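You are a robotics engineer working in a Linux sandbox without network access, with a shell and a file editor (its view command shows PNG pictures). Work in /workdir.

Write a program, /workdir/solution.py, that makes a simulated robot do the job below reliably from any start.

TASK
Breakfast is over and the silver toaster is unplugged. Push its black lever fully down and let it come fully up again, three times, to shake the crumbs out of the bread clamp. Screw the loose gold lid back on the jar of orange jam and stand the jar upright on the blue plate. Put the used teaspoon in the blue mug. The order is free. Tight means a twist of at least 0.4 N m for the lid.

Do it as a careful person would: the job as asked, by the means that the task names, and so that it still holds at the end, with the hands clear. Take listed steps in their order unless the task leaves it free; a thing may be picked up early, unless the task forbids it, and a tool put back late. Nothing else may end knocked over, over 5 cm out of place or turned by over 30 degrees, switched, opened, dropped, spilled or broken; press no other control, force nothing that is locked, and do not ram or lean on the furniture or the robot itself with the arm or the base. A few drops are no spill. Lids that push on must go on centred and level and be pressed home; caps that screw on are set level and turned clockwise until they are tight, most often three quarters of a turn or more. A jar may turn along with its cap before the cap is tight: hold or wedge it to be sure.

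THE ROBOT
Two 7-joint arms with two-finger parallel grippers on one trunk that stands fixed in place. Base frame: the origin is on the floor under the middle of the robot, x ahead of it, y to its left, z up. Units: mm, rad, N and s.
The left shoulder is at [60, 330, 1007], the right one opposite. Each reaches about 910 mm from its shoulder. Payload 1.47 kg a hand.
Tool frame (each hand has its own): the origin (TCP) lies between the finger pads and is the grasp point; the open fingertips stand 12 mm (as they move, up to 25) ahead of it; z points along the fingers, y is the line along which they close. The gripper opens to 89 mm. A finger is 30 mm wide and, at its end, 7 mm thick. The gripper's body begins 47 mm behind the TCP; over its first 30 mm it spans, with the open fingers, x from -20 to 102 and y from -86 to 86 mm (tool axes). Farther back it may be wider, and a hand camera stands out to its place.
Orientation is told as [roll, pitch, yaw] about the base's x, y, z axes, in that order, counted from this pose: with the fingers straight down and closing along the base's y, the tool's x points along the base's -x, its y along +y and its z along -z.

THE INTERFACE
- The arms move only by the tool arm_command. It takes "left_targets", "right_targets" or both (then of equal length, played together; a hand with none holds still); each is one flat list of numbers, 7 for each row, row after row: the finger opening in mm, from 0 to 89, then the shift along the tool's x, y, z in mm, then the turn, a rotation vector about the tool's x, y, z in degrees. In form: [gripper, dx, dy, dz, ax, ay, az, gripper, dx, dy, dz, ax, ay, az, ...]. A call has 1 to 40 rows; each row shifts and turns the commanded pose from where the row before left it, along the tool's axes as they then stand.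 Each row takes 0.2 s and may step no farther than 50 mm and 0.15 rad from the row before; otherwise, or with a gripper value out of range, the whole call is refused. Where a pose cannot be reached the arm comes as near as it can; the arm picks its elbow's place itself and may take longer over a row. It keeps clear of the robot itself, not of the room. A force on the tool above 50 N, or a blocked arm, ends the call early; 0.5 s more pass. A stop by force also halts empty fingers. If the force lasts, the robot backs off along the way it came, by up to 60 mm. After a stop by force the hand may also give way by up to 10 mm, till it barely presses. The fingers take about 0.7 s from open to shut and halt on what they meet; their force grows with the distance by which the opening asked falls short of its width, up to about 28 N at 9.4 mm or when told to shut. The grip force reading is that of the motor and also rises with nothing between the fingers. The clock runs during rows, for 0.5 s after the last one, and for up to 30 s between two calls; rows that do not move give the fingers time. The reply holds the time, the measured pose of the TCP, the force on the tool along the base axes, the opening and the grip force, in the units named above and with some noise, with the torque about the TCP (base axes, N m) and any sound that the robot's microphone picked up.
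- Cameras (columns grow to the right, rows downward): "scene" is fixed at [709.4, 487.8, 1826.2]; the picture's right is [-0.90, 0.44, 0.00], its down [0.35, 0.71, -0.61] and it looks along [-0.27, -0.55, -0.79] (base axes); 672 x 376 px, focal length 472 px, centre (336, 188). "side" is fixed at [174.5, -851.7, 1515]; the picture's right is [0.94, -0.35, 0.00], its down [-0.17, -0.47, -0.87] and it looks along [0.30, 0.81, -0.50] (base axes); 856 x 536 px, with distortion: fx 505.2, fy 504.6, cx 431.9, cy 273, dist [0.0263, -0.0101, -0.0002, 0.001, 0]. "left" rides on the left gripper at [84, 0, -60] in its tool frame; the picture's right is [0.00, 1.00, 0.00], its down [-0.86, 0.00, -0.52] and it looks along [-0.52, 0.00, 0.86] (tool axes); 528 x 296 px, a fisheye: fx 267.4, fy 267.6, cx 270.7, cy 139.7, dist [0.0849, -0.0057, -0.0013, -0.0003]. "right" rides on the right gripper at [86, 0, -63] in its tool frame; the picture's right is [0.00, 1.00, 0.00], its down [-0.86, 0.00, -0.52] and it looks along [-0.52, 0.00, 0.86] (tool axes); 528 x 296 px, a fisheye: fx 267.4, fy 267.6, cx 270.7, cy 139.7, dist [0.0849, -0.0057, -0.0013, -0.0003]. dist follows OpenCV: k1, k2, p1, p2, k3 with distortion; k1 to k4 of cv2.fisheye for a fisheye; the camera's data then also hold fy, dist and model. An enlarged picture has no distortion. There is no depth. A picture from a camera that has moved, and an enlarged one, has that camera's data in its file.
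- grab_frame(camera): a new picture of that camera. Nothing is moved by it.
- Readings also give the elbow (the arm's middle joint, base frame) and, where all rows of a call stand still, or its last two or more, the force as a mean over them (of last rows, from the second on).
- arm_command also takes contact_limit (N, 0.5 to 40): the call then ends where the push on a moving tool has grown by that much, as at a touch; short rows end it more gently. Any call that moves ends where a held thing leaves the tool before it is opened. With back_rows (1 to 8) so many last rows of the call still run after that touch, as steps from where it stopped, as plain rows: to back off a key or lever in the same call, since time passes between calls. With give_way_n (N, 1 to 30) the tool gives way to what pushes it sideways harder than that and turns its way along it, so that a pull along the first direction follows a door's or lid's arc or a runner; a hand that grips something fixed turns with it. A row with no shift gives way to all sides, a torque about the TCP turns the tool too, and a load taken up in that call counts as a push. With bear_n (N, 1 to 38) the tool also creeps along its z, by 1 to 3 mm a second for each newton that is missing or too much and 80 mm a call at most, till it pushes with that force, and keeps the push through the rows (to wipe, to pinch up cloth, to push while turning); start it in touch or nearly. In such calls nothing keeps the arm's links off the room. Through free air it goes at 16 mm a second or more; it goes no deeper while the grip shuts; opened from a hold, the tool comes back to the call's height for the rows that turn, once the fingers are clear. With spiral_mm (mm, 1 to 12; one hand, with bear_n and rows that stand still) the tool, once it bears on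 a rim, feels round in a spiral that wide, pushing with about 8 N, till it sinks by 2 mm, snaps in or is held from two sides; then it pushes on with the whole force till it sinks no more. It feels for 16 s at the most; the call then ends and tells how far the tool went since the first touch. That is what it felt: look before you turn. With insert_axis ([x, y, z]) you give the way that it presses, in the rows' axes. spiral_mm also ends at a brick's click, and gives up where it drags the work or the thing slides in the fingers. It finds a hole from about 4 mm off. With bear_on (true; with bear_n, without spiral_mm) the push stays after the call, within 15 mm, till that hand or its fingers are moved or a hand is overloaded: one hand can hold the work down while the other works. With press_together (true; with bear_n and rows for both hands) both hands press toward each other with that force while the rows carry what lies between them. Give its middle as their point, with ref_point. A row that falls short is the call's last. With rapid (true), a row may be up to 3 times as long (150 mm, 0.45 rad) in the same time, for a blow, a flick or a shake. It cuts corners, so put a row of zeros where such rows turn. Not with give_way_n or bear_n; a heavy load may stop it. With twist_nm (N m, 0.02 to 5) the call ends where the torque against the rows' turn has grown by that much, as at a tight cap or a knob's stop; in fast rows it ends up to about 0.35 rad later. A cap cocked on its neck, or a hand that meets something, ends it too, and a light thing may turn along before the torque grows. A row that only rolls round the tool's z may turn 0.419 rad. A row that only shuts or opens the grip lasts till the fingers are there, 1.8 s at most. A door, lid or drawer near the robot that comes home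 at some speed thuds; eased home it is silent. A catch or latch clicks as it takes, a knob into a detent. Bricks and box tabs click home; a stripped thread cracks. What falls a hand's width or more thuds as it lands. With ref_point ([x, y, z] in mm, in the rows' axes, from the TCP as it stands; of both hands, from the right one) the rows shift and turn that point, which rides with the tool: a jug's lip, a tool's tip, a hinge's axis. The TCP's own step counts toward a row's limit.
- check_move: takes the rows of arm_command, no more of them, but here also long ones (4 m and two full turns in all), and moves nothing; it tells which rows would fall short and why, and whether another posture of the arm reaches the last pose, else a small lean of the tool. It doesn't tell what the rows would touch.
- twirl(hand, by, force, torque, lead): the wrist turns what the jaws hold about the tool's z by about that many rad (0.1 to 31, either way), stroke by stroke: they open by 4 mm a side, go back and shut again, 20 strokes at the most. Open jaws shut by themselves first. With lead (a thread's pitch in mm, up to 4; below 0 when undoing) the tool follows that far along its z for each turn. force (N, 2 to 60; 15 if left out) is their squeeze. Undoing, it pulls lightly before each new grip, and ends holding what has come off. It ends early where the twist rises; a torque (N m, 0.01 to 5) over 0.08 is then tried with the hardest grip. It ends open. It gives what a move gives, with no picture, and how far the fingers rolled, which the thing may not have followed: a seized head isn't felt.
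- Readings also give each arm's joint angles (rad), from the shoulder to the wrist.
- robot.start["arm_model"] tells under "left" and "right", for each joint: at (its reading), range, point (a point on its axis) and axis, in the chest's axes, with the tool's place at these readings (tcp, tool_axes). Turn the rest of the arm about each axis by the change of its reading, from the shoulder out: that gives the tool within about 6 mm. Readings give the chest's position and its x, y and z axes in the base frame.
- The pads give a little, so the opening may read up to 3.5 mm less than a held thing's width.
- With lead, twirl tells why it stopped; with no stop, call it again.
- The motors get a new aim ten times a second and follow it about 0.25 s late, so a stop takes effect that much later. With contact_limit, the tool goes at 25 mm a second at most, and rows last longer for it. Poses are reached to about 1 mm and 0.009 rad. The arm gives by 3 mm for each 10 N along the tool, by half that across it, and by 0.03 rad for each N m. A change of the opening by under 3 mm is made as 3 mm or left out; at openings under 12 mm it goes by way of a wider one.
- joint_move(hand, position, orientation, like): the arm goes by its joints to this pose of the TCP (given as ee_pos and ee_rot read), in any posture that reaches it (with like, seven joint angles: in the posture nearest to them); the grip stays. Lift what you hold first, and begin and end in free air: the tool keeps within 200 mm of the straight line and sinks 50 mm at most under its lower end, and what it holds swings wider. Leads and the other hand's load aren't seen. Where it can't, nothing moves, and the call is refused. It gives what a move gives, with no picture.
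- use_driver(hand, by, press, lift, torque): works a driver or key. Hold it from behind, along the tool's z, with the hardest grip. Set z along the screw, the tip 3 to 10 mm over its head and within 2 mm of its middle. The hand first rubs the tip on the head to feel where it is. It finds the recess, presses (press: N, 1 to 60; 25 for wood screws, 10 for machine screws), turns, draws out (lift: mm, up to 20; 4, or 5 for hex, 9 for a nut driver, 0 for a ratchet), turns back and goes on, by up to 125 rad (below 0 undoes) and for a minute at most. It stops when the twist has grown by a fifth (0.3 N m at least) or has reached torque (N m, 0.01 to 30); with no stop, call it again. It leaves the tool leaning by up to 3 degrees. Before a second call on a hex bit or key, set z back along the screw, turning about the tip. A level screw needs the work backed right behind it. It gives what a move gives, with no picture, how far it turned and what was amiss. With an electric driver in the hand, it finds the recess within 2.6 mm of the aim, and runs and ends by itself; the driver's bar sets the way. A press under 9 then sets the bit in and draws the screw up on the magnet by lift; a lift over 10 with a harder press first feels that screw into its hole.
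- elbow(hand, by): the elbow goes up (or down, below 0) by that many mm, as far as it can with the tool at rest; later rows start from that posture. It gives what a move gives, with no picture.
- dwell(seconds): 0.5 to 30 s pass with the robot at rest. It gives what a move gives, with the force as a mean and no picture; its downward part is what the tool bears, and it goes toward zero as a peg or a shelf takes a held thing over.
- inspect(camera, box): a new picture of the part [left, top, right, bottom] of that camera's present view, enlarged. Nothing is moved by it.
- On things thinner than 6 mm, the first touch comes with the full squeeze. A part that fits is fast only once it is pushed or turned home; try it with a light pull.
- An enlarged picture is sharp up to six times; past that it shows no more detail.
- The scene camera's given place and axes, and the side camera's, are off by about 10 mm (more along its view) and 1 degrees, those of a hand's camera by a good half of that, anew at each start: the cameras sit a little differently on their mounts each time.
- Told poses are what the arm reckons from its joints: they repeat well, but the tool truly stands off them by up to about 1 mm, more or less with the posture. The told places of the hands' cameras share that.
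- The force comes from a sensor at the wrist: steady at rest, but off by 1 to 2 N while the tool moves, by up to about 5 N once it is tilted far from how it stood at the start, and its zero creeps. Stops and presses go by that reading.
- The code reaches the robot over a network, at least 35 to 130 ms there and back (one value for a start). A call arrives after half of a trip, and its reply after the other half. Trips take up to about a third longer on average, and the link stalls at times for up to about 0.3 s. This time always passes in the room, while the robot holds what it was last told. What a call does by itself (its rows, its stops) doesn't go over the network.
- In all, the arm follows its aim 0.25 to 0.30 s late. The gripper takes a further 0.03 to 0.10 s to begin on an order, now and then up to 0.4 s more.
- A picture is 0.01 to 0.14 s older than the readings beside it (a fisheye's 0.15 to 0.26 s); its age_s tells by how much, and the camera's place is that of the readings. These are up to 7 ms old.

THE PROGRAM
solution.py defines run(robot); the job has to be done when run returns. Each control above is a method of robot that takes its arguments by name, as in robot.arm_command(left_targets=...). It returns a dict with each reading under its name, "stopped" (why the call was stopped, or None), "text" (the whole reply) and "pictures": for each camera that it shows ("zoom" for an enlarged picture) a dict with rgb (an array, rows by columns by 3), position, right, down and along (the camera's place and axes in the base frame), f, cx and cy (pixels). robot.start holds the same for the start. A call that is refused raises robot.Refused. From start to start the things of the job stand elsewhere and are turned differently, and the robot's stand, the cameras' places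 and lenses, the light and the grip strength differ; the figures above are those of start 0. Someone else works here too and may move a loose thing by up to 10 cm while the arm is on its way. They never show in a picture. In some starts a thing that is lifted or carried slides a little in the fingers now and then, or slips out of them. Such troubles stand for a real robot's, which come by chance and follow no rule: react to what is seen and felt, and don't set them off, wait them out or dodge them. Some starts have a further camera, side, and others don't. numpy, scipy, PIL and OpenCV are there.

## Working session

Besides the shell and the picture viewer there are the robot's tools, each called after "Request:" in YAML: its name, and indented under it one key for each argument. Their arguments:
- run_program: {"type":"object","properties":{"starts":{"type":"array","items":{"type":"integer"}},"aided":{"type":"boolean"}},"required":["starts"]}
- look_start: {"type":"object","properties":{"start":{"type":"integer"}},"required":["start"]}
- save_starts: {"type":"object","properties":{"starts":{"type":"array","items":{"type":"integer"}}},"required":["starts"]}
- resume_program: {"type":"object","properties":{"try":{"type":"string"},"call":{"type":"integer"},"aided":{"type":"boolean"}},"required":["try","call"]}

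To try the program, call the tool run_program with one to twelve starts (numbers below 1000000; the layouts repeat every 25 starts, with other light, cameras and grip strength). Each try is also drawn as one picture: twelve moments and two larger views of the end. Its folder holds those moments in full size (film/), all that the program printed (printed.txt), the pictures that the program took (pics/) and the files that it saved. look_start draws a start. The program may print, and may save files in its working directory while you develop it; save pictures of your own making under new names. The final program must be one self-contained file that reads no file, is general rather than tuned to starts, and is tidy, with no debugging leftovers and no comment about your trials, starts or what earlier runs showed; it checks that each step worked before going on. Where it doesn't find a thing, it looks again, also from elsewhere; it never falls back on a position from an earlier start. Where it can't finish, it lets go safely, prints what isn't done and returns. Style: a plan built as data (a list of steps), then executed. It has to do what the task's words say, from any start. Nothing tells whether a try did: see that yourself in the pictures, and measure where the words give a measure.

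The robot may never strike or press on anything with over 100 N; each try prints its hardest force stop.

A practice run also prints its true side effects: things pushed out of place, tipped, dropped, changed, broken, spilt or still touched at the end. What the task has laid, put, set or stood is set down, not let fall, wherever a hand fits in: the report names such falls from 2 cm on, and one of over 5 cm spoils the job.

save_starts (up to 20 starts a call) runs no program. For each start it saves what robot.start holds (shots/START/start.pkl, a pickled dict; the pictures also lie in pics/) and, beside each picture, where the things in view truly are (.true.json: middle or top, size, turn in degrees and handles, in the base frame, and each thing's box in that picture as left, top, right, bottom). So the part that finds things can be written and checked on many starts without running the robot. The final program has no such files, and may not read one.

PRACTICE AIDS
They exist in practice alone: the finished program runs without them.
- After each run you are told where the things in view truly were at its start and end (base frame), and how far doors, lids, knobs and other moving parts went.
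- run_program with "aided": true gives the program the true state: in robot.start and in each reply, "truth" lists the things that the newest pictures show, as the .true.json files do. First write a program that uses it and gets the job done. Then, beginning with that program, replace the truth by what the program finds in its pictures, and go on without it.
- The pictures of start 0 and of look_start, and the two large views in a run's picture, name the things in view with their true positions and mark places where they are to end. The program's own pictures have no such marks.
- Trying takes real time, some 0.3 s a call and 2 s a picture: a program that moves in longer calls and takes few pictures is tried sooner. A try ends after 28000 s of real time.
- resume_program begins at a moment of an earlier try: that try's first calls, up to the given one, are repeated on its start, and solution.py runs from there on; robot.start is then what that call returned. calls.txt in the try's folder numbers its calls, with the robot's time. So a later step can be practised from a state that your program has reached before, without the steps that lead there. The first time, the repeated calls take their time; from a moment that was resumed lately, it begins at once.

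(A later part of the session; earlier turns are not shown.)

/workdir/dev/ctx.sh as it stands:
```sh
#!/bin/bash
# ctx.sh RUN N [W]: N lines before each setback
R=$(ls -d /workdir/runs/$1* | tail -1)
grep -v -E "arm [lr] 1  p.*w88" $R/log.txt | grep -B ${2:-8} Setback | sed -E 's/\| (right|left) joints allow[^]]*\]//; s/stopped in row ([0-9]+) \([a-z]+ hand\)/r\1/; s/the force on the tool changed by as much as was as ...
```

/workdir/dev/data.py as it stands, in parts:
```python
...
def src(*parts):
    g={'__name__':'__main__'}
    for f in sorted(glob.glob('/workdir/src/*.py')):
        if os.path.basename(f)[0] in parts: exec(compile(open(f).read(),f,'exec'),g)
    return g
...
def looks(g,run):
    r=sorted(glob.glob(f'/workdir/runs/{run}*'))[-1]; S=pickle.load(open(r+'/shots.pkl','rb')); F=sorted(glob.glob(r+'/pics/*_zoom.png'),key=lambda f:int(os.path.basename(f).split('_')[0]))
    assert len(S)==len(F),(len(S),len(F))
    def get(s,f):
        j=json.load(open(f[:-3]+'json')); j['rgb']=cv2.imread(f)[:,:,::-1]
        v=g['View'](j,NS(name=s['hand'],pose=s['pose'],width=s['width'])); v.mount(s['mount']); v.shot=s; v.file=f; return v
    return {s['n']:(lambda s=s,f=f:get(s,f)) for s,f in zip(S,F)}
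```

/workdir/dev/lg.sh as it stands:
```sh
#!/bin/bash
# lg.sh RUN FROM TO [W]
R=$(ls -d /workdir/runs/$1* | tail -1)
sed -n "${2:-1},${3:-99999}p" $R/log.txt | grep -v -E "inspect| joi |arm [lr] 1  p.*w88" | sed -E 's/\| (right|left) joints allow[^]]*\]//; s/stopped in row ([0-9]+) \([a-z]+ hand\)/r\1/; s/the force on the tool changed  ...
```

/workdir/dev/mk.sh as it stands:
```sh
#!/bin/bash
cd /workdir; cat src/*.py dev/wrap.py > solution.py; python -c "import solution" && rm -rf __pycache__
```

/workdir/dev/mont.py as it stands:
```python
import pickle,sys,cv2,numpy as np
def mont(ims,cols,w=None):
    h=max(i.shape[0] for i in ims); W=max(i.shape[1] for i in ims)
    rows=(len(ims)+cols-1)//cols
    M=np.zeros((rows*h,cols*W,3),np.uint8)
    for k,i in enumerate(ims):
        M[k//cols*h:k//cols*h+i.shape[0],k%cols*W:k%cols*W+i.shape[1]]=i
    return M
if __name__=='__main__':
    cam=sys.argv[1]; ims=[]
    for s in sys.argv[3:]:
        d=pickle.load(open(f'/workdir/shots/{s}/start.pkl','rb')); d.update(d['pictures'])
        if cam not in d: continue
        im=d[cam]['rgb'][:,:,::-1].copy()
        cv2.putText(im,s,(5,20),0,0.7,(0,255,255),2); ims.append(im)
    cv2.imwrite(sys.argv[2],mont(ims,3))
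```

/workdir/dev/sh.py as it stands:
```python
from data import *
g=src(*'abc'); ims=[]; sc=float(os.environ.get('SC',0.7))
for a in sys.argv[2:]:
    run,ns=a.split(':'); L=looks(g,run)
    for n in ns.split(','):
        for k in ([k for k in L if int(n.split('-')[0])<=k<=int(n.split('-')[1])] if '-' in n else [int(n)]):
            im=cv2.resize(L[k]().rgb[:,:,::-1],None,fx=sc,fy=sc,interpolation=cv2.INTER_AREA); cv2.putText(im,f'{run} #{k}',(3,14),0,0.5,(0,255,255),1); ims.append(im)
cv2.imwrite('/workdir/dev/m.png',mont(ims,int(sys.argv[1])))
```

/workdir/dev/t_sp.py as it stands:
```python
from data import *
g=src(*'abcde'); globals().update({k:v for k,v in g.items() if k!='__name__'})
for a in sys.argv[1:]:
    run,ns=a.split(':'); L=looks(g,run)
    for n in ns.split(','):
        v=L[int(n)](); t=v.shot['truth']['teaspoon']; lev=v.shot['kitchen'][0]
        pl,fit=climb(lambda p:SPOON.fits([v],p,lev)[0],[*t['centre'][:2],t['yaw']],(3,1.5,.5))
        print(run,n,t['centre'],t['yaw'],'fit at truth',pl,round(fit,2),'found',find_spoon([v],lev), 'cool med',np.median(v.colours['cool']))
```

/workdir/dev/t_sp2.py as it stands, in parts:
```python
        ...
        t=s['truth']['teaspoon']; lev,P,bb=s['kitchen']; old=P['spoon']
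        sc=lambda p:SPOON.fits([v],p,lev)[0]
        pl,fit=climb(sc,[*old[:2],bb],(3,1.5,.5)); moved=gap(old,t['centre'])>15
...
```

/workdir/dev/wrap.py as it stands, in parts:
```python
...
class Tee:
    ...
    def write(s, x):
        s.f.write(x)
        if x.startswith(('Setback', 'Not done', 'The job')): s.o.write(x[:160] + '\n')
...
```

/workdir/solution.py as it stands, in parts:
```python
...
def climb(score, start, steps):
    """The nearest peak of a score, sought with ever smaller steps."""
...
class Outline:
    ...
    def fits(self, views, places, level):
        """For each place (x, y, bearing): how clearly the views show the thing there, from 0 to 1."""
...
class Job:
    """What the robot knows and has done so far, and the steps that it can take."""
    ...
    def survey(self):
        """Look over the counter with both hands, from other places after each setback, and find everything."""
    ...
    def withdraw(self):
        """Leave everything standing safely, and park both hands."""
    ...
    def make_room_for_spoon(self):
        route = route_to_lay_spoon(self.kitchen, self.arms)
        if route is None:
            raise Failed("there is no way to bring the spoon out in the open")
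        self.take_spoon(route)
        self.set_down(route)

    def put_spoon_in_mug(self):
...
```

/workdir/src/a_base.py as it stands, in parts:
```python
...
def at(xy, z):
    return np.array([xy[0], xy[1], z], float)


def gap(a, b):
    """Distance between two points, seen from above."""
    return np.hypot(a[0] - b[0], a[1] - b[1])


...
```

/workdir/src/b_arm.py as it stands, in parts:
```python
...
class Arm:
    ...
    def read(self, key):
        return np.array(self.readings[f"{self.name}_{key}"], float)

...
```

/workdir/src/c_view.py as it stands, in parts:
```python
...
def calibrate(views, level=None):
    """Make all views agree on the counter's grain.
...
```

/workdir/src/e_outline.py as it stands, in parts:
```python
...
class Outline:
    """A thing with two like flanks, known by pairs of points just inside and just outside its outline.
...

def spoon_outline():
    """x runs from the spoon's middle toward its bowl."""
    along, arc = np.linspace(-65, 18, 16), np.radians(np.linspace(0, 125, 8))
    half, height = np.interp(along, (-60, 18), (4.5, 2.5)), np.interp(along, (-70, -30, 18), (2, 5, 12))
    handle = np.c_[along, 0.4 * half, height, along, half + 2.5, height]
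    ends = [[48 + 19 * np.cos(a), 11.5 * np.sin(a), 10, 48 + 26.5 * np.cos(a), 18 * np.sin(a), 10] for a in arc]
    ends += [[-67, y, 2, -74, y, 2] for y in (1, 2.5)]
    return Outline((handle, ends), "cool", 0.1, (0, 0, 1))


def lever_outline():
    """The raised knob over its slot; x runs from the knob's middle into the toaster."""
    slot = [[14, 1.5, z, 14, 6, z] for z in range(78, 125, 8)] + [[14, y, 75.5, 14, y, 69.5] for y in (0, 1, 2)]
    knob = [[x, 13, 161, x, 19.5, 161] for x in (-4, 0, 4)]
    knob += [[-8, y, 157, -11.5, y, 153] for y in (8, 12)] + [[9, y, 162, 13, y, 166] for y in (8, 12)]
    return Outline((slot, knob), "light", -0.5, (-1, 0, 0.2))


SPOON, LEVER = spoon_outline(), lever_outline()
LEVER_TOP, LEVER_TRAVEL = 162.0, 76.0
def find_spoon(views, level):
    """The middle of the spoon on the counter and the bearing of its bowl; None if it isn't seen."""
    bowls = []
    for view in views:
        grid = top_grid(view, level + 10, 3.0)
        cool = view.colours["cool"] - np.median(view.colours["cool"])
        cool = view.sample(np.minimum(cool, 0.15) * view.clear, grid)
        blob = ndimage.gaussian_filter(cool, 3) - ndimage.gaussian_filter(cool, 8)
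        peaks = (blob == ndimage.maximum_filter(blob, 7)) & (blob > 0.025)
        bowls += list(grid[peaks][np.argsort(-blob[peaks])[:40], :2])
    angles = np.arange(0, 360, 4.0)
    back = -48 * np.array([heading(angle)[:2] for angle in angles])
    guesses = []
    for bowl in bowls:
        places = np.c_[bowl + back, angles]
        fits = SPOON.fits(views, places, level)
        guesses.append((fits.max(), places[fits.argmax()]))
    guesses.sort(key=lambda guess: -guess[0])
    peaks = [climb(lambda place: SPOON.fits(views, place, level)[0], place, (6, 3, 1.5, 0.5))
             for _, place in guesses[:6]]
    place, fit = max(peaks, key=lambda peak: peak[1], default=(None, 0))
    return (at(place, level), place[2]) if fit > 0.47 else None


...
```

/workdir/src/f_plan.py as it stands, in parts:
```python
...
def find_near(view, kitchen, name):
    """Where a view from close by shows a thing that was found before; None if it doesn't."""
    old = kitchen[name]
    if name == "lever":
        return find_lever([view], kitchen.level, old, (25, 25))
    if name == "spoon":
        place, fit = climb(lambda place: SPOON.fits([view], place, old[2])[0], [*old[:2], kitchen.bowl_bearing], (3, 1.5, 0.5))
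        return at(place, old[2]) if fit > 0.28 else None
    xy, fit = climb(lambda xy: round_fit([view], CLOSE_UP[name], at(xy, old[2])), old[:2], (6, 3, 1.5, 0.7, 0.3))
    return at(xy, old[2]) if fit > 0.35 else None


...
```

Request:
run_program:
  starts: [17,14,15,18,19,20,21,22,23,24]
  aided: true

```text
start 17: the program ran to its end; ended at 697 s after 392 calls; force stops 0; side effects: none; picture: runs/017_start17/film.png
truly, at the start (base frame, mm): toaster lever middle [881.0, 70.0, 1041.0], slid to -0.0 (shut 0.0, open 76.0); apricot jam jar middle [660.0, -30.0, 966.0], turned -123.0 degrees; side plate top [480.0, 222.0, 921.0], turned 28.0 degrees; teaspoon middle [512.0, -392.0, 922.0], turned -120.0 degrees; mug blue top [440.0, -239.0, 922.0], turned 26.0 degrees; side plate middle [480.0, 222.0, 925.0], turned 28.0 degrees; lid middle [500.0, 20.0, 922.0], turned -90.0 degrees; mug middle [456.0, -231.0, 962.0], turned 26.0 degrees
truly, at the end (base frame, mm): toaster lever middle [881.0, 70.0, 1041.0], slid to -0.0 (shut 0.0, open 76.0); apricot jam jar middle [480.0, 222.0, 973.0], turned -108.0 degrees; side plate top [480.0, 222.0, 921.0], turned 28.0 degrees; teaspoon middle [450.0, -225.0, 984.0], turned -123.0 degrees; mug blue top [440.0, -239.0, 922.0], turned 26.0 degrees; third tripod leg middle [405.0, 585.0, 958.0], turned to 2.7 degrees (shut 0.0, open 52.0); lid middle [480.0, 222.0, 1021.0], turned -5.0 degrees; second tripod leg middle [408.0, 572.0, 928.0], turned to 2.2 degrees (shut 0.0, open 52.0); mug middle [456.0, -231.0, 962.0], turned 26.0 degrees; first tripod leg middle [404.0, 615.0, 930.0], turned to 7.7 degrees (shut 0.0, open 52.0)
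truly, parts that move: toaster lever slides from 0 (shut) to 76 (open) mm: -0 at the start, -0 to 76 on the way, -0 at the end; third tripod leg turns from 0 (shut) to 52 (open) degrees: 2.7 at the start, 2.7 to 2.7 on the way, 2.7 at the end; second tripod leg turns from 0 (shut) to 52 (open) degrees: 2.2 at the start, 2.2 to 2.2 on the way, 2.2 at the end; first tripod leg turns from 0 (shut) to 52 (open) degrees: 7.7 at the start, 7.7 to 7.7 on the way, 7.7 at the end; kettle lid turns from 0 (shut) to 82 (open) degrees: -0 at the start, -0 to -0 on the way, -0 at the end; kettle switch turns from 0 (shut) to 14 (open) degrees: 0 at the start, 0 to 0 on the way, 0 at the end; toaster browning dial turns from 0 (shut) to 250 (open) degrees: 100 at the start, 100 to 100 on the way, 100 at the end; toaster cancel button slides from 0 (shut) to 2 (open) mm: -0 at the start, -0 to -0 on the way, -0 at the end
The job is done.

start 14: the program ran to its end; ended at 764 s after 432 calls; force stops 0; side effects: none; picture: runs/017_start14/film.png
truly, at the start (base frame, mm): toaster lever middle [831.0, 70.0, 1041.0], slid to -0.0 (shut 0.0, open 76.0); apricot jam jar middle [699.0, -231.0, 966.0], turned -87.0 degrees; side plate top [439.0, 380.0, 921.0], turned 79.0 degrees; teaspoon middle [508.0, -203.0, 922.0], turned -2.0 degrees; mug blue top [490.0, -461.0, 922.0], turned -62.0 degrees; third tripod leg middle [355.0, 585.0, 958.0], turned to 2.7 degrees (shut 0.0, open 52.0); second tripod leg middle [358.0, 572.0, 928.0], turned to 2.2 degrees (shut 0.0, open 52.0); first tripod leg middle [354.0, 615.0, 930.0], turned to 7.7 degrees (shut 0.0, open 52.0); phone tripod middle [541.0, 610.0, 948.0], turned 97.0 degrees; tripod extension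 middle [590.0, 615.0, 951.0], slid to 0.0 (shut 0.0, open 150.0); side plate middle [439.0, 380.0, 925.0], turned 79.0 degrees; phone clamp jaw middle [714.0, 630.0, 991.0], slid to -0.0 (shut 0.0, open 28.0); tripod thumb screw middle [678.0, 654.0, 956.0], turned to 0.0 degrees (shut 0.0, open 120.0); tripod head middle [703.0, 628.0, 947.0], turned to 85.0 degrees (shut 0.0, open 85.0); mobile phone middle [680.0, 430.0, 919.0], turned -84.0 degrees
truly, at the end (base frame, mm): toaster lever middle [831.0, 70.0, 1041.0], slid to -0.0 (shut 0.0, open 76.0); apricot jam jar middle [442.0, 377.0, 973.0], turned -8.0 degrees; side plate top [439.0, 380.0, 921.0], turned 79.0 degrees; teaspoon middle [500.0, -451.0, 983.0], turned -171.0 degrees; mug blue top [490.0, -461.0, 922.0], turned -62.0 degrees; lid middle [442.0, 377.0, 1021.0], turned 20.0 degrees; third tripod leg middle [355.0, 585.0, 958.0], turned to 2.7 degrees (shut 0.0, open 52.0); mug middle [498.0, -477.0, 962.0], turned -62.0 degrees; second tripod leg middle [358.0, 572.0, 928.0], turned to 2.2 degrees (shut 0.0, open 52.0); side plate middle [439.0, 380.0, 925.0], turned 79.0 degrees; first tripod leg middle [354.0, 615.0, 930.0], turned to 7.7 degrees (shut 0.0, open 52.0); phone tripod middle [541.0, 610.0, 948.0], turned 97.0 degrees
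truly, parts that move: toaster lever slides from 0 (shut) to 76 (open) mm: -0 at the start, -0 to 76 on the way, -0 at the end; third tripod leg turns from 0 (shut) to 52 (open) degrees: 2.7 at the start, 2.7 to 2.7 on the way, 2.7 at the end; second tripod leg turns from 0 (shut) to 52 (open) degrees: 2.2 at the start, 2.2 to 2.2 on the way, 2.2 at the end; first tripod leg turns from 0 (shut) to 52 (open) degrees: 7.7 at the start, 7.7 to 7.7 on the way, 7.7 at the end; tripod extension slides from 0 (shut) to 150 (open) mm: 0 at the start, 0 to 0 on the way, 0 at the end; phone clamp jaw slides from 0 (shut) to 28 (open) mm: -0 at the start, -0 to -0 on the way, -0 at the end; tripod thumb screw turns from 0 (shut) to 120 (open) degrees: 0 at the start, 0 to 0 on the way, 0 at the end; tripod head turns from 0 (shut) to 85 (open) degrees: 85 at the start, 85 to 85 on the way, 85 at the end
Setback: the spoon is no longer where it was
The job is done.

start 15: the program ran to its end; ended at 732 s after 400 calls; force stops 0; side effects: none; picture: runs/017_start15/film.png
truly, at the start (base frame, mm): toaster lever middle [881.0, 70.0, 1041.0], slid to -0.0 (shut 0.0, open 76.0); apricot jam jar middle [637.0, 29.0, 966.0], turned -40.0 degrees; side plate top [472.0, 245.0, 921.0], turned 177.0 degrees; teaspoon middle [457.0, -202.0, 922.0], turned -174.0 degrees; mug blue top [675.0, -337.0, 922.0], turned 71.0 degrees; third tripod leg middle [405.0, 585.0, 958.0], turned to 2.7 degrees (shut 0.0, open 52.0); second tripod leg middle [408.0, 572.0, 928.0], turned to 2.2 degrees (shut 0.0, open 52.0); first tripod leg middle [404.0, 615.0, 930.0], turned to 7.7 degrees (shut 0.0, open 52.0); lid middle [500.0, 20.0, 922.0], turned -90.0 degrees
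truly, at the end (base frame, mm): toaster lever middle [881.0, 70.0, 1041.0], slid to -0.0 (shut 0.0, open 76.0); apricot jam jar middle [472.0, 245.0, 973.0], turned -24.0 degrees; side plate top [472.0, 245.0, 921.0], turned 177.0 degrees; teaspoon middle [687.0, -326.0, 983.0], turned -134.0 degrees; mug blue top [675.0, -337.0, 922.0], turned 71.0 degrees; lid middle [472.0, 245.0, 1021.0], turned 86.0 degrees; third tripod leg middle [405.0, 585.0, 958.0], turned to 2.7 degrees (shut 0.0, open 52.0); second tripod leg middle [408.0, 572.0, 928.0], turned to 2.2 degrees (shut 0.0, open 52.0); first tripod leg middle [404.0, 615.0, 930.0], turned to 7.7 degrees (shut 0.0, open 52.0); side plate middle [472.0, 245.0, 925.0], turned 177.0 degrees
truly, parts that move: toaster lever slides from 0 (shut) to 76 (open) mm: -0 at the start, -0 to 76 on the way, -0 at the end; third tripod leg turns from 0 (shut) to 52 (open) degrees: 2.7 at the start, 2.7 to 2.7 on the way, 2.7 at the end; second tripod leg turns from 0 (shut) to 52 (open) degrees: 2.2 at the start, 2.2 to 2.2 on the way, 2.2 at the end; first tripod leg turns from 0 (shut) to 52 (open) degrees: 7.7 at the start, 7.7 to 7.7 on the way, 7.7 at the end; kettle lid turns from 0 (shut) to 82 (open) degrees: -0 at the start, -0 to -0 on the way, -0 at the end; kettle switch turns from 0 (shut) to 14 (open) degrees: 0 at the start, 0 to 0 on the way, 0 at the end; toaster browning dial turns from 0 (shut) to 250 (open) degrees: 100 at the start, 100 to 100 on the way, 100 at the end; toaster cancel button slides from 0 (shut) to 2 (open) mm: -0 at the start, -0 to -0 on the way, -0 at the end
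The job is done.

start 18: the program ran to its end; ended at 890 s after 510 calls; force stops 0; side effects: none; picture: runs/017_start18/film.png
truly, at the start (base frame, mm): toaster lever middle [881.0, 120.0, 1041.0], slid to -0.0 (shut 0.0, open 76.0); apricot jam jar middle [802.0, -115.0, 966.0], turned -13.0 degrees; side plate top [516.0, 269.0, 921.0], turned -92.0 degrees; teaspoon middle [435.0, -170.0, 922.0], turned -172.0 degrees; mug blue top [711.0, 7.0, 922.0], turned 119.0 degrees; lid middle [500.0, 70.0, 922.0], turned -90.0 degrees; side plate middle [516.0, 269.0, 925.0], turned -92.0 degrees
truly, at the end (base frame, mm): toaster lever middle [881.0, 120.0, 1041.0], slid to -0.0 (shut 0.0, open 76.0); apricot jam jar middle [516.0, 269.0, 973.0], turned 31.0 degrees; side plate top [516.0, 269.0, 921.0], turned -93.0 degrees; teaspoon middle [435.0, -170.0, 922.0], turned -172.0 degrees; mug blue top [711.0, 7.0, 922.0], turned 119.0 degrees; lid middle [516.0, 269.0, 1021.0], turned 40.0 degrees; third tripod leg middle [405.0, 635.0, 958.0], turned to 2.7 degrees (shut 0.0, open 52.0); second tripod leg middle [408.0, 622.0, 928.0], turned to 2.2 degrees (shut 0.0, open 52.0); first tripod leg middle [404.0, 665.0, 930.0], turned to 7.7 degrees (shut 0.0, open 52.0); side plate middle [516.0, 269.0, 925.0], turned -93.0 degrees
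truly, parts that move: toaster lever slides from 0 (shut) to 76 (open) mm: -0 at the start, -0 to 76 on the way, -0 at the end; third tripod leg turns from 0 (shut) to 52 (open) degrees: 2.7 at the start, 2.7 to 2.7 on the way, 2.7 at the end; second tripod leg turns from 0 (shut) to 52 (open) degrees: 2.2 at the start, 2.2 to 2.2 on the way, 2.2 at the end; first tripod leg turns from 0 (shut) to 52 (open) degrees: 7.7 at the start, 7.7 to 7.7 on the way, 7.7 at the end; kettle switch turns from 0 (shut) to 14 (open) degrees: 0 at the start, 0 to 0 on the way, 0 at the end; kettle lid turns from 0 (shut) to 82 (open) degrees: -0 at the start, -0 to -0 on the way, -0 at the end; toaster browning dial turns from 0 (shut) to 250 (open) degrees: 100 at the start, 100 to 100 on the way, 100 at the end; toaster cancel button slides from 0 (shut) to 2 (open) mm: -0 at the start, -0 to -0 on the way, -0 at the end
Setback: the spoon is no longer where it was
Setback: the spoon is no longer where it was
Setback: the spoon is no longer where it was
Setback: the spoon is no longer where it was
Not done: put the teaspoon in the blue mug

start 19: the program ran to its end; ended at 688 s after 388 calls; force stops 0; side effects: none; picture: runs/017_start19/film.png
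truly, at the start (base frame, mm): toaster lever middle [881.0, 70.0, 1041.0], slid to -0.0 (shut 0.0, open 76.0); apricot jam jar middle [786.0, -187.0, 966.0], turned -62.0 degrees; side plate top [468.0, 228.0, 921.0], turned 176.0 degrees; teaspoon middle [516.0, -101.0, 922.0], turned -97.0 degrees; mug blue top [555.0, -370.0, 922.0], turned 179.0 degrees; third tripod leg middle [405.0, 585.0, 958.0], turned to 2.7 degrees (shut 0.0, open 52.0); second tripod leg middle [408.0, 572.0, 928.0], turned to 2.2 degrees (shut 0.0, open 52.0); first tripod leg middle [404.0, 615.0, 930.0], turned to 7.7 degrees (shut 0.0, open 52.0); phone tripod middle [591.0, 610.0, 948.0], turned 97.0 degrees; side plate middle [468.0, 228.0, 925.0], turned 176.0 degrees
truly, at the end (base frame, mm): toaster lever middle [881.0, 70.0, 1041.0], slid to -0.0 (shut 0.0, open 76.0); apricot jam jar middle [468.0, 227.0, 973.0], turned -14.0 degrees; side plate top [468.0, 228.0, 921.0], turned 176.0 degrees; teaspoon middle [568.0, -360.0, 983.0], turned -141.0 degrees; mug blue top [555.0, -370.0, 922.0], turned 179.0 degrees; lid middle [468.0, 227.0, 1021.0], turned 53.0 degrees; third tripod leg middle [405.0, 585.0, 958.0], turned to 2.7 degrees (shut 0.0, open 52.0); second tripod leg middle [408.0, 572.0, 928.0], turned to 2.2 degrees (shut 0.0, open 52.0); first tripod leg middle [404.0, 615.0, 930.0], turned to 7.7 degrees (shut 0.0, open 52.0); mug middle [537.0, -370.0, 962.0], turned 179.0 degrees; side plate middle [468.0, 228.0, 925.0], turned 176.0 degrees
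truly, parts that move: toaster lever slides from 0 (shut) to 76 (open) mm: -0 at the start, -0 to 76 on the way, -0 at the end; third tripod leg turns from 0 (shut) to 52 (open) degrees: 2.7 at the start, 2.7 to 2.7 on the way, 2.7 at the end; second tripod leg turns from 0 (shut) to 52 (open) degrees: 2.2 at the start, 2.2 to 2.2 on the way, 2.2 at the end; first tripod leg turns from 0 (shut) to 52 (open) degrees: 7.7 at the start, 7.7 to 7.7 on the way, 7.7 at the end; kettle lid turns from 0 (shut) to 82 (open) degrees: -0 at the start, -0 to -0 on the way, -0 at the end; kettle switch turns from 0 (shut) to 14 (open) degrees: 0 at the start, 0 to 0 on the way, 0 at the end; toaster browning dial turns from 0 (shut) to 250 (open) degrees: 100 at the start, 100 to 100 on the way, 100 at the end; toaster cancel button slides from 0 (shut) to 2 (open) mm: -0 at the start, -0 to -0 on the way, -0 at the end
The job is done.

start 20: the program ran to its end; ended at 873 s after 459 calls; force stops 0; side effects: none; picture: runs/017_start20/film.png
truly, at the start (base frame, mm): toaster lever middle [881.0, 70.0, 1041.0], slid to -0.0 (shut 0.0, open 76.0); apricot jam jar middle [671.0, -54.0, 966.0], turned -109.0 degrees; side plate top [473.0, 271.0, 921.0], turned -119.0 degrees; teaspoon middle [409.0, -20.0, 922.0], turned -99.0 degrees; mug blue top [437.0, -393.0, 922.0], turned 126.0 degrees; third tripod leg middle [405.0, 585.0, 958.0], turned to 2.7 degrees (shut 0.0, open 52.0); second tripod leg middle [408.0, 572.0, 928.0], turned to 2.2 degrees (shut 0.0, open 52.0); first tripod leg middle [404.0, 615.0, 930.0], turned to 7.7 degrees (shut 0.0, open 52.0); lid middle [500.0, 20.0, 922.0], turned -90.0 degrees; mug middle [426.0, -379.0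, 962.0], turned 126.0 degrees
truly, at the end (base frame, mm): toaster lever middle [881.0, 70.0, 1041.0], slid to -0.0 (shut 0.0, open 76.0); apricot jam jar middle [472.0, 269.0, 973.0], turned -79.0 degrees; side plate top [473.0, 271.0, 921.0], turned -119.0 degrees; teaspoon middle [450.0, -385.0, 983.0], turned -146.0 degrees; mug blue top [437.0, -393.0, 922.0], turned 126.0 degrees; lid middle [472.0, 269.0, 1021.0], turned -139.0 degrees; mug middle [426.0, -379.0, 962.0], turned 126.0 degrees; third tripod leg middle [405.0, 585.0, 958.0], turned to 2.7 degrees (shut 0.0, open 52.0); second tripod leg middle [408.0, 572.0, 928.0], turned to 2.2 degrees (shut 0.0, open 52.0); first tripod leg middle [404.0, 615.0, 930.0], turned to 7.7 degrees (shut 0.0, open 52.0); side plate middle [473.0, 271.0, 925.0], turned -119.0 degrees
truly, parts that move: toaster lever slides from 0 (shut) to 76 (open) mm: -0 at the start, -0 to 76 on the way, -0 at the end; third tripod leg turns from 0 (shut) to 52 (open) degrees: 2.7 at the start, 2.7 to 2.7 on the way, 2.7 at the end; second tripod leg turns from 0 (shut) to 52 (open) degrees: 2.2 at the start, 2.2 to 2.2 on the way, 2.2 at the end; first tripod leg turns from 0 (shut) to 52 (open) degrees: 7.7 at the start, 7.7 to 7.7 on the way, 7.7 at the end; kettle lid turns from 0 (shut) to 82 (open) degrees: -0 at the start, -0 to -0 on the way, -0 at the end; kettle switch turns from 0 (shut) to 14 (open) degrees: 0 at the start, 0 to 0 on the way, 0 at the end; toaster browning dial turns from 0 (shut) to 250 (open) degrees: 100 at the start, 100 to 100 on the way, 100 at the end; toaster cancel button slides from 0 (shut) to 2 (open) mm: -0 at the start, -0 to -0 on the way, -0 at the end
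Setback: the fingers missed the spoon
The job is done.

start 21: the program ran to its end; ended at 692 s after 390 calls; force stops 0; side effects: none; picture: runs/017_start21/film.png
truly, at the start (base frame, mm): toaster lever middle [831.0, 70.0, 1041.0], slid to -0.0 (shut 0.0, open 76.0); apricot jam jar middle [716.0, -80.0, 966.0], turned -154.0 degrees; side plate top [431.0, 353.0, 921.0], turned -109.0 degrees; teaspoon middle [619.0, -113.0, 922.0], turned 76.0 degrees; mug blue top [487.0, -144.0, 922.0], turned 78.0 degrees; mug middle [491.0, -127.0, 962.0], turned 78.0 degrees; lid middle [450.0, 20.0, 922.0], turned -90.0 degrees; side plate middle [431.0, 353.0, 925.0], turned -109.0 degrees
truly, at the end (base frame, mm): toaster lever middle [831.0, 70.0, 1041.0], slid to -0.0 (shut 0.0, open 76.0); apricot jam jar middle [435.0, 353.0, 973.0], turned -90.0 degrees; side plate top [431.0, 353.0, 921.0], turned -109.0 degrees; teaspoon middle [502.0, -150.0, 983.0], turned 155.0 degrees; mug blue top [487.0, -144.0, 922.0], turned 78.0 degrees; lid middle [435.0, 353.0, 1021.0], turned 91.0 degrees; third tripod leg middle [355.0, 585.0, 958.0], turned to 2.7 degrees (shut 0.0, open 52.0); second tripod leg middle [358.0, 572.0, 928.0], turned to 2.2 degrees (shut 0.0, open 52.0); side plate middle [431.0, 353.0, 925.0], turned -109.0 degrees; first tripod leg middle [354.0, 615.0, 930.0], turned to 7.7 degrees (shut 0.0, open 52.0); phone tripod middle [541.0, 610.0, 948.0], turned 97.0 degrees
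truly, parts that move: toaster lever slides from 0 (shut) to 76 (open) mm: -0 at the start, -0 to 76 on the way, -0 at the end; third tripod leg turns from 0 (shut) to 52 (open) degrees: 2.7 at the start, 2.7 to 2.7 on the way, 2.7 at the end; second tripod leg turns from 0 (shut) to 52 (open) degrees: 2.2 at the start, 2.2 to 2.2 on the way, 2.2 at the end; first tripod leg turns from 0 (shut) to 52 (open) degrees: 7.7 at the start, 7.7 to 7.7 on the way, 7.7 at the end; kettle switch turns from 0 (shut) to 14 (open) degrees: 0 at the start, 0 to 0 on the way, 0 at the end; toaster browning dial turns from 0 (shut) to 250 (open) degrees: 100 at the start, 100 to 100 on the way, 100 at the end; kettle lid turns from 0 (shut) to 82 (open) degrees: -0 at the start, -0 to -0 on the way, -0 at the end; toaster cancel button slides from 0 (shut) to 2 (open) mm: -0 at the start, -0 to -0 on the way, -0 at the end
The job is done.

start 22: the program ran to its end; ended at 704 s after 390 calls; force stops 0; side effects: none; picture: runs/017_start22/film.png
truly, at the start (base frame, mm): toaster lever middle [881.0, 70.0, 1041.0], slid to -0.0 (shut 0.0, open 76.0); apricot jam jar middle [694.0, 75.0, 966.0], turned -13.0 degrees; side plate top [483.0, 218.0, 921.0], turned 72.0 degrees; teaspoon middle [514.0, -154.0, 922.0], turned 85.0 degrees; mug blue top [765.0, -291.0, 922.0], turned -178.0 degrees; lid middle [500.0, 20.0, 922.0], turned -90.0 degrees; side plate middle [483.0, 218.0, 925.0], turned 72.0 degrees
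truly, at the end (base frame, mm): toaster lever middle [881.0, 70.0, 1041.0], slid to -0.0 (shut 0.0, open 76.0); apricot jam jar middle [483.0, 218.0, 973.0], turned 2.0 degrees; side plate top [483.0, 218.0, 921.0], turned 72.0 degrees; teaspoon middle [776.0, -302.0, 982.0], turned 135.0 degrees; mug blue top [765.0, -291.0, 922.0], turned -178.0 degrees; third tripod leg middle [405.0, 585.0, 958.0], turned to 2.7 degrees (shut 0.0, open 52.0); lid middle [483.0, 218.0, 1021.0], turned 44.0 degrees; second tripod leg middle [408.0, 572.0, 928.0], turned to 2.2 degrees (shut 0.0, open 52.0); first tripod leg middle [404.0, 615.0, 930.0], turned to 7.7 degrees (shut 0.0, open 52.0)
truly, parts that move: toaster lever slides from 0 (shut) to 76 (open) mm: -0 at the start, -0 to 76 on the way, -0 at the end; third tripod leg turns from 0 (shut) to 52 (open) degrees: 2.7 at the start, 2.7 to 2.7 on the way, 2.7 at the end; second tripod leg turns from 0 (shut) to 52 (open) degrees: 2.2 at the start, 2.2 to 2.2 on the way, 2.2 at the end; first tripod leg turns from 0 (shut) to 52 (open) degrees: 7.7 at the start, 7.7 to 7.7 on the way, 7.7 at the end; kettle lid turns from 0 (shut) to 82 (open) degrees: -0 at the start, -0 to -0 on the way, -0 at the end; kettle switch turns from 0 (shut) to 14 (open) degrees: 0 at the start, 0 to 0 on the way, 0 at the end; toaster browning dial turns from 0 (shut) to 250 (open) degrees: 100 at the start, 100 to 100 on the way, 100 at the end; toaster cancel button slides from 0 (shut) to 2 (open) mm: -0 at the start, -0 to -0 on the way, -0 at the end
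The job is done.

start 23: the program ran to its end; ended at 780 s after 447 calls; force stops 0; side effects: none; picture: runs/017_start23/film.png
truly, at the start (base frame, mm): toaster lever middle [881.0, 70.0, 1041.0], slid to -0.0 (shut 0.0, open 76.0); apricot jam jar middle [670.0, 11.0, 966.0], turned 99.0 degrees; side plate top [478.0, 204.0, 921.0], turned 144.0 degrees; teaspoon middle [558.0, -221.0, 922.0], turned -83.0 degrees; mug blue top [754.0, -155.0, 922.0], turned -141.0 degrees; side plate middle [478.0, 204.0, 925.0], turned 144.0 degrees; lid middle [500.0, 20.0, 922.0], turned -90.0 degrees
truly, at the end (base frame, mm): toaster lever middle [881.0, 70.0, 1041.0], slid to -0.0 (shut 0.0, open 76.0); apricot jam jar middle [481.0, 204.0, 973.0], turned 134.0 degrees; side plate top [478.0, 204.0, 921.0], turned 144.0 degrees; teaspoon middle [760.0, -143.0, 982.0], turned -123.0 degrees; third tripod leg middle [405.0, 585.0, 958.0], turned to 2.7 degrees (shut 0.0, open 52.0); lid middle [481.0, 204.0, 1021.0], turned 112.0 degrees; second tripod leg middle [408.0, 572.0, 928.0], turned to 2.2 degrees (shut 0.0, open 52.0); first tripod leg middle [404.0, 615.0, 930.0], turned to 7.7 degrees (shut 0.0, open 52.0)
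truly, parts that move: toaster lever slides from 0 (shut) to 76 (open) mm: -0 at the start, -0 to 76 on the way, -0 at the end; third tripod leg turns from 0 (shut) to 52 (open) degrees: 2.7 at the start, 2.7 to 2.7 on the way, 2.7 at the end; second tripod leg turns from 0 (shut) to 52 (open) degrees: 2.2 at the start, 2.2 to 2.2 on the way, 2.2 at the end; first tripod leg turns from 0 (shut) to 52 (open) degrees: 7.7 at the start, 7.7 to 7.7 on the way, 7.7 at the end; kettle lid turns from 0 (shut) to 82 (open) degrees: -0 at the start, -0 to -0 on the way, -0 at the end; kettle switch turns from 0 (shut) to 14 (open) degrees: 0 at the start, 0 to 0 on the way, 0 at the end; toaster browning dial turns from 0 (shut) to 250 (open) degrees: 100 at the start, 100 to 100 on the way, 100 at the end; toaster cancel button slides from 0 (shut) to 2 (open) mm: -0 at the start, -0 to -0 on the way, -0 at the end
Setback: the left arm was stopped: stopped in row 3 (left hand): the held thing left the tool; the commanded pose is now the measured one
The job is done.

start 24: the program ran to its end; ended at 714 s after 394 calls; force stops 0; side effects: none; picture: runs/017_start24/film.png
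truly, at the start (base frame, mm): toaster lever middle [831.0, 70.0, 1041.0], slid to -0.0 (shut 0.0, open 76.0); apricot jam jar middle [654.0, 35.0, 966.0], turned -106.0 degrees; side plate top [459.0, 240.0, 921.0], turned 95.0 degrees; teaspoon middle [418.0, -139.0, 922.0], turned -49.0 degrees; mug blue top [498.0, -331.0, 922.0], turned 174.0 degrees; lid middle [450.0, 20.0, 922.0], turned -90.0 degrees; side plate middle [459.0, 240.0, 925.0], turned 95.0 degrees; mug middle [480.0, -329.0, 962.0], turned 174.0 degrees
truly, at the end (base frame, mm): toaster lever middle [831.0, 70.0, 1041.0], slid to -0.0 (shut 0.0, open 76.0); apricot jam jar middle [460.0, 241.0, 973.0], turned -92.0 degrees; side plate top [459.0, 240.0, 921.0], turned 95.0 degrees; teaspoon middle [504.0, -324.0, 980.0], turned -138.0 degrees; mug blue top [498.0, -331.0, 922.0], turned 174.0 degrees; lid middle [460.0, 241.0, 1021.0], turned 56.0 degrees; third tripod leg middle [355.0, 585.0, 958.0], turned to 2.7 degrees (shut 0.0, open 52.0); second tripod leg middle [358.0, 572.0, 928.0], turned to 2.2 degrees (shut 0.0, open 52.0); mug middle [480.0, -329.0, 962.0], turned 174.0 degrees; first tripod leg middle [354.0, 615.0, 930.0], turned to 7.7 degrees (shut 0.0, open 52.0); side plate middle [459.0, 240.0, 925.0], turned 95.0 degrees; phone tripod middle [541.0, 610.0, 948.0], turned 97.0 degrees
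truly, parts that move: toaster lever slides from 0 (shut) to 76 (open) mm: -0 at the start, -0 to 76 on the way, -0 at the end; third tripod leg turns from 0 (shut) to 52 (open) degrees: 2.7 at the start, 2.7 to 2.7 on the way, 2.7 at the end; second tripod leg turns from 0 (shut) to 52 (open) degrees: 2.2 at the start, 2.2 to 2.2 on the way, 2.2 at the end; first tripod leg turns from 0 (shut) to 52 (open) degrees: 7.7 at the start, 7.7 to 7.7 on the way, 7.7 at the end; kettle switch turns from 0 (shut) to 14 (open) degrees: 0 at the start, 0 to 0 on the way, 0 at the end; toaster browning dial turns from 0 (shut) to 250 (open) degrees: 100 at the start, 100 to 100 on the way, 100 at the end; kettle lid turns from 0 (shut) to 82 (open) degrees: -0 at the start, -0 to -0 on the way, -0 at the end; toaster cancel button slides from 0 (shut) to 2 (open) mm: -0 at the start, -0 to -0 on the way, -0 at the end
The job is done.
```

```bash
cd /workdir; for s in 14 18; do echo "--- $s"; dev/ctx.sh 017_start$s 7 120 | head -17; done; dev/ctx.sh 017_start23 4 140; dev/lg.sh 017_start23 | grep -A14 Setback | cut -c1-130
```

```text
--- 14
#326 582s arm r 1  p[452.9,-201.9,1051.2] F[-1.0,0.7,-0.2] T[-0.09,-0.17,-0.01] w33.7  
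#327 inspect right
== near spoon [508.0,-204.6,915.0] err [-0.0,-1.6]
#328 585s arm r 14 {'contact_limit': 4} p[466.6,-203.6,998.5] F[-0.9,0.6,-0.2] T[-0.08,-0.15,-0.01] w33.7  
#329 586s arm r 1  p[466.5,-203.4,998.5] F[-0.9,0.7,-0.2] T[-0.08,-0.16,-0.01] w33.7  
#330 inspect right
== near spoon None
Setback: the spoon is no longer where it was
--- 18
#334 602s arm r 1  p[489.6,-161.2,1050.6] F[-0.5,-0.1,0.2] T[0.01,-0.08,0.01] w33.6  
#335 inspect right
== near spoon [434.5,-170.5,914.3] err [-0.5,-0.5]
#336 605s arm r 14 {'contact_limit': 4} p[474.6,-164.8,996.5] F[-0.2,-0.1,0.1] T[0.01,-0.04,0.01] w33.6  
#337 606s arm r 1  p[474.6,-164.8,996.5] F[-0.3,0.0,0.2] T[0.0,-0.06,0.01] w33.6  
#338 inspect right
== near spoon None
Setback: the spoon is no longer where it was
--
#379 676s arm r 1  p[488.1,-162.0,1050.8] F[-0.5,-0.2,-0.1] T[0.02,-0.07,0.0] w33.6  
#380 inspect right
== near spoon [434.6,-170.1,914.3] err [-0.4,-0.1]
#381 680s arm r 14 {'contact_limit': 4} p[474.4,-163.7,997.3] F[-0.4,-0.2,0.1] T[0.01,-0.06,0.01] w33.6  
#382 681s arm r 1  p[474.6,-163.8,997.6] F[-0.3,-0.4,0.1] T[0.05,-0.04,0.0] w33.6  
#383 inspect right
== near spoon None
Setback: the spoon is no longer where it was
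#213 inspect left
== inplace lid 0.63
#214 393s arm l 1  p[436.3,-102.2,996.4] F[1.8,1.6,2.1] T[0.11,0.03,-0.01] w70.4  
#215 394s arm l 3  p[435.4,-103.0,1036.6] F[-1.0,-1.2,1.4] T[0.06,0.11,0.01] w60.7 STOP r3: the held thing left the tool
Setback: the left arm was stopped: r3: the held thing left the tool
Setback: the left arm was stopped: r3: the held thing left the tool
#218 398s arm l 2  p[435.3,-102.9,1091.3] F[0.3,-0.3,-0.6] T[0.06,0.05,-0.01] w88.9  
#219 399s arm l 5  p[389.8,-49.7,1189.7] F[0.3,0.0,-0.4] T[0.0,0.05,-0.01] w88.9  
== SURVEY level 914.7 bowl 278 handle 222
==     plate [478.3,205.0,914.7] err [0.3,1.0]
==     mug [753.8,-156.3,914.7] err [-0.2,-1.3]
==     lever [763.6,70.6,1076.7] err [1.6,0.6]
==     spoon [558.1,-222.0,914.7] err [0.1,-1.0]
==     lid [438.0,-113.1,1006.7] err [-1.0,-1.1]
==     jar [438.0,-113.1,914.7] err [-1.0,-1.1]
== STEP stand the jar on the blue plate
#256 466s arm l 4  p[431.2,-105.5,1104.9] F[0.1,0.1,-0.1] T[-0.01,0.02,0.0] w88.9  
== near lid [436.5,-110.9,1006.7] err [-2.5,1.1]
#259 470s arm l 14 {'contact_limit': 4} p[436.0,-110.6,1050.2] F[0.2,0.1,0.0] T[-0.01,0.03,0.01] w88.9  
== near lid [435.8,-110.1,1006.7] err [-3.2,1.9]
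```

```bash
cd /workdir/dev && python sh.py 4 017_start14:327,330 017_start18:335,338; python t_sp.py 017_start14:327,330 017_start18:335,338,383
```

```text
017_start14 327 [508.0, -203.0, 922.0] -2.0 fit at truth [ 508.  -204.5   -2. ] 0.7 found (array([ 507.87, -204.63,  915.04]), np.float64(358.0)) cool med -0.15764189
017_start14 330 [555.0, -288.0, 922.0] -7.0 fit at truth [ 555. -288.   -7.] 0.0 found None cool med -0.16142893
017_start18 335 [435.0, -170.0, 922.0] -172.0 fit at truth [ 434.5 -170.5 -171. ] 0.34 found None cool med -0.12118173
017_start18 338 [435.0, -170.0, 922.0] -172.0 fit at truth [ 432.5 -171.  -170.5] 0.23 found None cool med -0.1372838
017_start18 383 [435.0, -170.0, 922.0] -172.0 fit at truth [ 432.5 -171.5 -169. ] 0.27 found None cool med -0.13551402
```

View /workdir/dev/m.png

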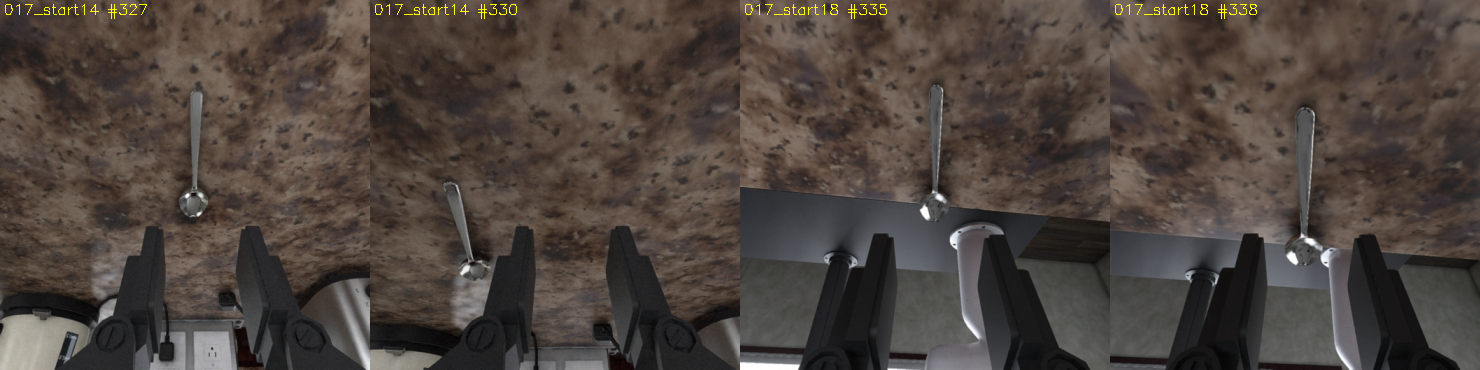

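```bash
cd /workdir/dev && cat > surv.py <<'E'
from data import *
import re
def surveys(g,run):
    """(views, level, truth) of each survey in a run"""
    r=sorted(glob.glob(f'/workdir/runs/{run}*'))[-1]; L=looks(g,run); out=[]; cur=[]; 
    lines=open(r+'/log.txt').read().split('\n')
    for i,l in enumerate(lines):
        m=re.match(r'#(\d+) inspect',l)
        if m and not lines[i+1].startswith('== near') and not lines[i+1].startswith('== inplace'): cur.append(int(m[1]))
        if l.startswith('== SURVEY') and cur: out.append(cur); cur=[]
    return L,out
E
cat > t_sp3.py <<'E'
from surv import *
g=src(*'abcde'); globals().update({k:v for k,v in g.items() if k!='__name__'})
from multiprocessing import Pool
exec(open('/workdir/src/e_outline.py').read().replace('return (at(place, level), place[2]) if fit > 0.47 else None','return peaks'))
def one(run):
    L,SV=surveys(g,run); o=run
    for ns in (SV[1],SV[-2],SV[-1]):
        V=[L[n]() for n in ns]; m,lev,_=calibrate(V,914.5); t=V[-1].shot['truth']['teaspoon']
        pk=find_spoon(V,lev); on=t['centre'][2]<930
        tr=[f for p,f in pk if on and gap(p,t['centre'])<10]; fa=[(f,p) for p,f in pk if not(on and gap(p,t['centre'])<10)]
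        o+=f" | true {max(tr,default=-1) if on else 9:.2f} false {max(fa,key=lambda x:x[0],default=(0,np.zeros(3)))[0]:.2f}"
    return o
if __name__=='__main__':
    for o in Pool(2).imap(one,[os.path.basename(r) for p in sys.argv[1:] for r in sorted(glob.glob(f'../runs/{p}*'))]): print(o,flush=True)
E
time OMP_NUM_THREADS=1 python t_sp3.py 015 016_start1[0-3] 016_start16 017
```

```text
015_start4 | true 0.78 false 0.00 | true 0.81 false 0.00 | true 9.00 false 0.26
015_start5 | true 0.72 false 0.00 | true 0.74 false 0.00 | true 9.00 false 0.39
015_start6 | true 0.77 false 0.00 | true 0.76 false 0.00 | true 9.00 false 0.24
015_start7 | true 0.78 false 0.00 | true 0.80 false 0.00 | true 9.00 false 0.37
015_start8 | true 0.71 false 0.37 | true 0.72 false 0.27 | true 9.00 false 0.40
015_start9 | true 0.74 false 0.00 | true 0.79 false 0.00 | true 9.00 false 0.33
016_start10 | true 0.63 false 0.00 | true 0.66 false 0.00 | true 9.00 false 0.28
016_start11 | true 0.77 false 0.00 | true 0.73 false 0.00 | true 9.00 false 0.29
016_start12 | true 0.79 false 0.00 | true 0.82 false 0.00 | true 9.00 false 0.28
016_start13 | true 0.70 false 0.00 | true 0.77 false 0.41 | true 9.00 false 0.34
016_start16 | true 0.79 false 0.00 | true 0.79 false 0.00 | true 9.00 false 0.24
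017_start14 | true 0.81 false 0.00 | true 0.76 false 0.00 | true 9.00 false 0.28
017_start15 | true 0.80 false 0.00 | true 0.81 false 0.00 | true 9.00 false 0.32
017_start17 | true 0.67 false 0.32 | true 0.67 false 0.32 | true 9.00 false 0.40
017_start18 | true 0.74 false 0.00 | true 0.71 false 0.32 | true 0.75 false 0.00
017_start19 | true 0.76 false 0.00 | true 0.80 false 0.00 | true 9.00 false 0.36
017_start20 | true 0.77 false 0.00 | true 0.77 false 0.00 | true 9.00 false 0.39
017_start21 | true 0.74 false 0.00 | true 0.76 false 0.00 | true 9.00 false 0.30
017_start22 | true 0.76 false 0.00 | true 0.78 false 0.00 | true 9.00 false 0.39
017_start23 | true 0.79 false 0.00 | true 0.76 false 0.39 | true 9.00 false 0.34
017_start24 | true 0.76 false 0.00 | true 0.77 false 0.00 | true 9.00 false 0.28
real	3m4.231s
user	5m52.276s
sys	0m2.234s
```

```bash
cd /workdir && python - <<'E'
def sub(f,a,b,n=1):
    s=open(f).read(); assert s.count(a)==n,(f,a,s.count(a)); open(f,'w').write(s.replace(a,b))
E_='src/e_outline.py'
sub(E_,'''def spoon_outline():
    """x runs from the spoon's middle toward its bowl."""''','''def spoon_outlines():
    """The whole spoon, and its handle alone; x runs from the spoon's middle toward its bowl."""''')
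sub(E_,'''    ends = [[48 + 19 * np.cos(a), 11.5 * np.sin(a), 10, 48 + 26.5 * np.cos(a), 18 * np.sin(a), 10] for a in arc]
    ends += [[-67, y, 2, -74, y, 2] for y in (1, 2.5)]
    return Outline((handle, ends), "cool", 0.1, (0, 0, 1))
''','''    bowl = [[48 + 19 * np.cos(a), 11.5 * np.sin(a), 10, 48 + 26.5 * np.cos(a), 18 * np.sin(a), 10] for a in arc]
    tip = [[-67, y, 2, -74, y, 2] for y in (1, 2.5)]
    return [Outline(parts, "cool", 0.1, (0, 0, 1)) for parts in ((handle, bowl + tip), (handle[4:], [*handle[:4], *tip]))]
''')
sub(E_,'SPOON, LEVER = spoon_outline(), lever_outline()','(SPOON, SPOON_HANDLE), LEVER = spoon_outlines(), lever_outline()')
sub(E_,'fit > 0.47','fit > 0.5')
E
cd dev; sed -i 's/sc=lambda p:SPOON.fits/sc=lambda p:SPOON_HANDLE.fits/' t_sp2.py; python t_sp2.py | sed 's/np.float64//g; s/\(\.[0-9][0-9]\)[0-9]*/\1/g'
```

```text
99 [((0.56), '015_start8', 404, (0.9), (0.3), (1.5)), ((0.58), '015_start8', 331, (0.4), (0.5), (-0.5)), ((0.60), '017_start15', 343, (-5.6), (-0.1), (0.0)), ((0.64), '016_start10', 330, (-1.6), (-1.1), (-1.0)), ((0.64), '017_start17', 335, (0.1), (0.4), (0.0)), ((0.65), '016_start17', 329, (-0.9), (0.9), (0.5))]
worst along [((0.60), '017_start15', 343, (-5.6), (-0.1), (0.0)), ((0.71), '014_start3', 411, (5.0), (-0.3), (0.0)), ((0.68), '017_start18', 338, (5.0), (-0.7), (-0.5))]
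worst across [((0.71), '017_start20', 402, (1.2), (2.6), (2.0)), ((0.71), '017_start20', 399, (0.7), (2.0), (2.0)), ((0.70), '015_start9', 326, (-0.0), (1.9), (-0.5))]
1020 [((0.41), '017_start20', 399, 'rnd'), ((0.40), '015_start8', 331, 'rnd'), ((0.40), '017_start22', 330, 'rnd'), ((0.39), '017_start23', 387, 'rnd'), ((0.37), '017_start20', 402, 'rnd'), ((0.34), '017_start20', 344, 'rnd')]
```

```bash
cd /workdir && python - <<'E'
def sub(f,a,b,n=1):
    s=open(f).read(); assert s.count(a)==n,(f,a,s.count(a)); open(f,'w').write(s.replace(a,b))
sub('src/f_plan.py','''        place, fit = climb(lambda place: SPOON.fits([view], place, old[2])[0], [*old[:2], kitchen.bowl_bearing], (3, 1.5, 0.5))
        return at(place, old[2]) if fit > 0.28 else None
''','''        place, fit = climb(lambda place: SPOON_HANDLE.fits([view], place, old[2])[0],
                           [*old[:2], kitchen.bowl_bearing], (3, 1.5, 0.5))
        return at(place, old[2]) if fit > 0.48 else None
''')
E
cat > dev/force_spoon.py <<'E'

def _run(robot):
    job = Job(robot); g = globals(); orig = spoon_shifting_routes; orig2 = spoon_routes
    combos = list(itertools.product(range(2), (-20, 8, -45), (0, 180), (0, 20, -20, 35, -35), (90, 105, 75, 60), (25, 125)))
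    tests = [lambda c: c[1] == 8 and c[4] == 60, lambda c: c[1] == -45 and abs(c[3]) == 35 and c[4] == 75, lambda c: c[1] == 8 and c[4] == 105 and abs(c[3]) == 20, lambda c: c[1] == -45 and c[4] == 60 and abs(c[3]) == 20 and c[2] == 0]
    for k, t in enumerate(tests):
        g['spoon_shifting_routes'] = lambda K, A, T: (r for r, c in zip(orig(K, A, T), combos) if t(c))
        try:
            job.survey(); print('== STEP shift', k); job.make_room_for_spoon(); print('== STEP OK')
        except Failed as e: print('Setback', k, e)
        job.withdraw()
    c2 = list(itertools.product(range(2), (15, 8, 0), (0, 10, -10), (0, 180), (45, -45, 65, -65)))
    g['spoon_routes'] = lambda K, A: (r for r, c in zip(orig2(K, A), c2) if c[3] == 180)
    try:
        job.survey(); print('== STEP flipped'); job.put_spoon_in_mug(); print('== STEP OK')
    except Failed as e: print('Setback flipped', e)
    job.withdraw(); job.survey()
E
dev/mk.sh; cat dev/force_spoon.py >> solution.py
```

```text
(no output)
```

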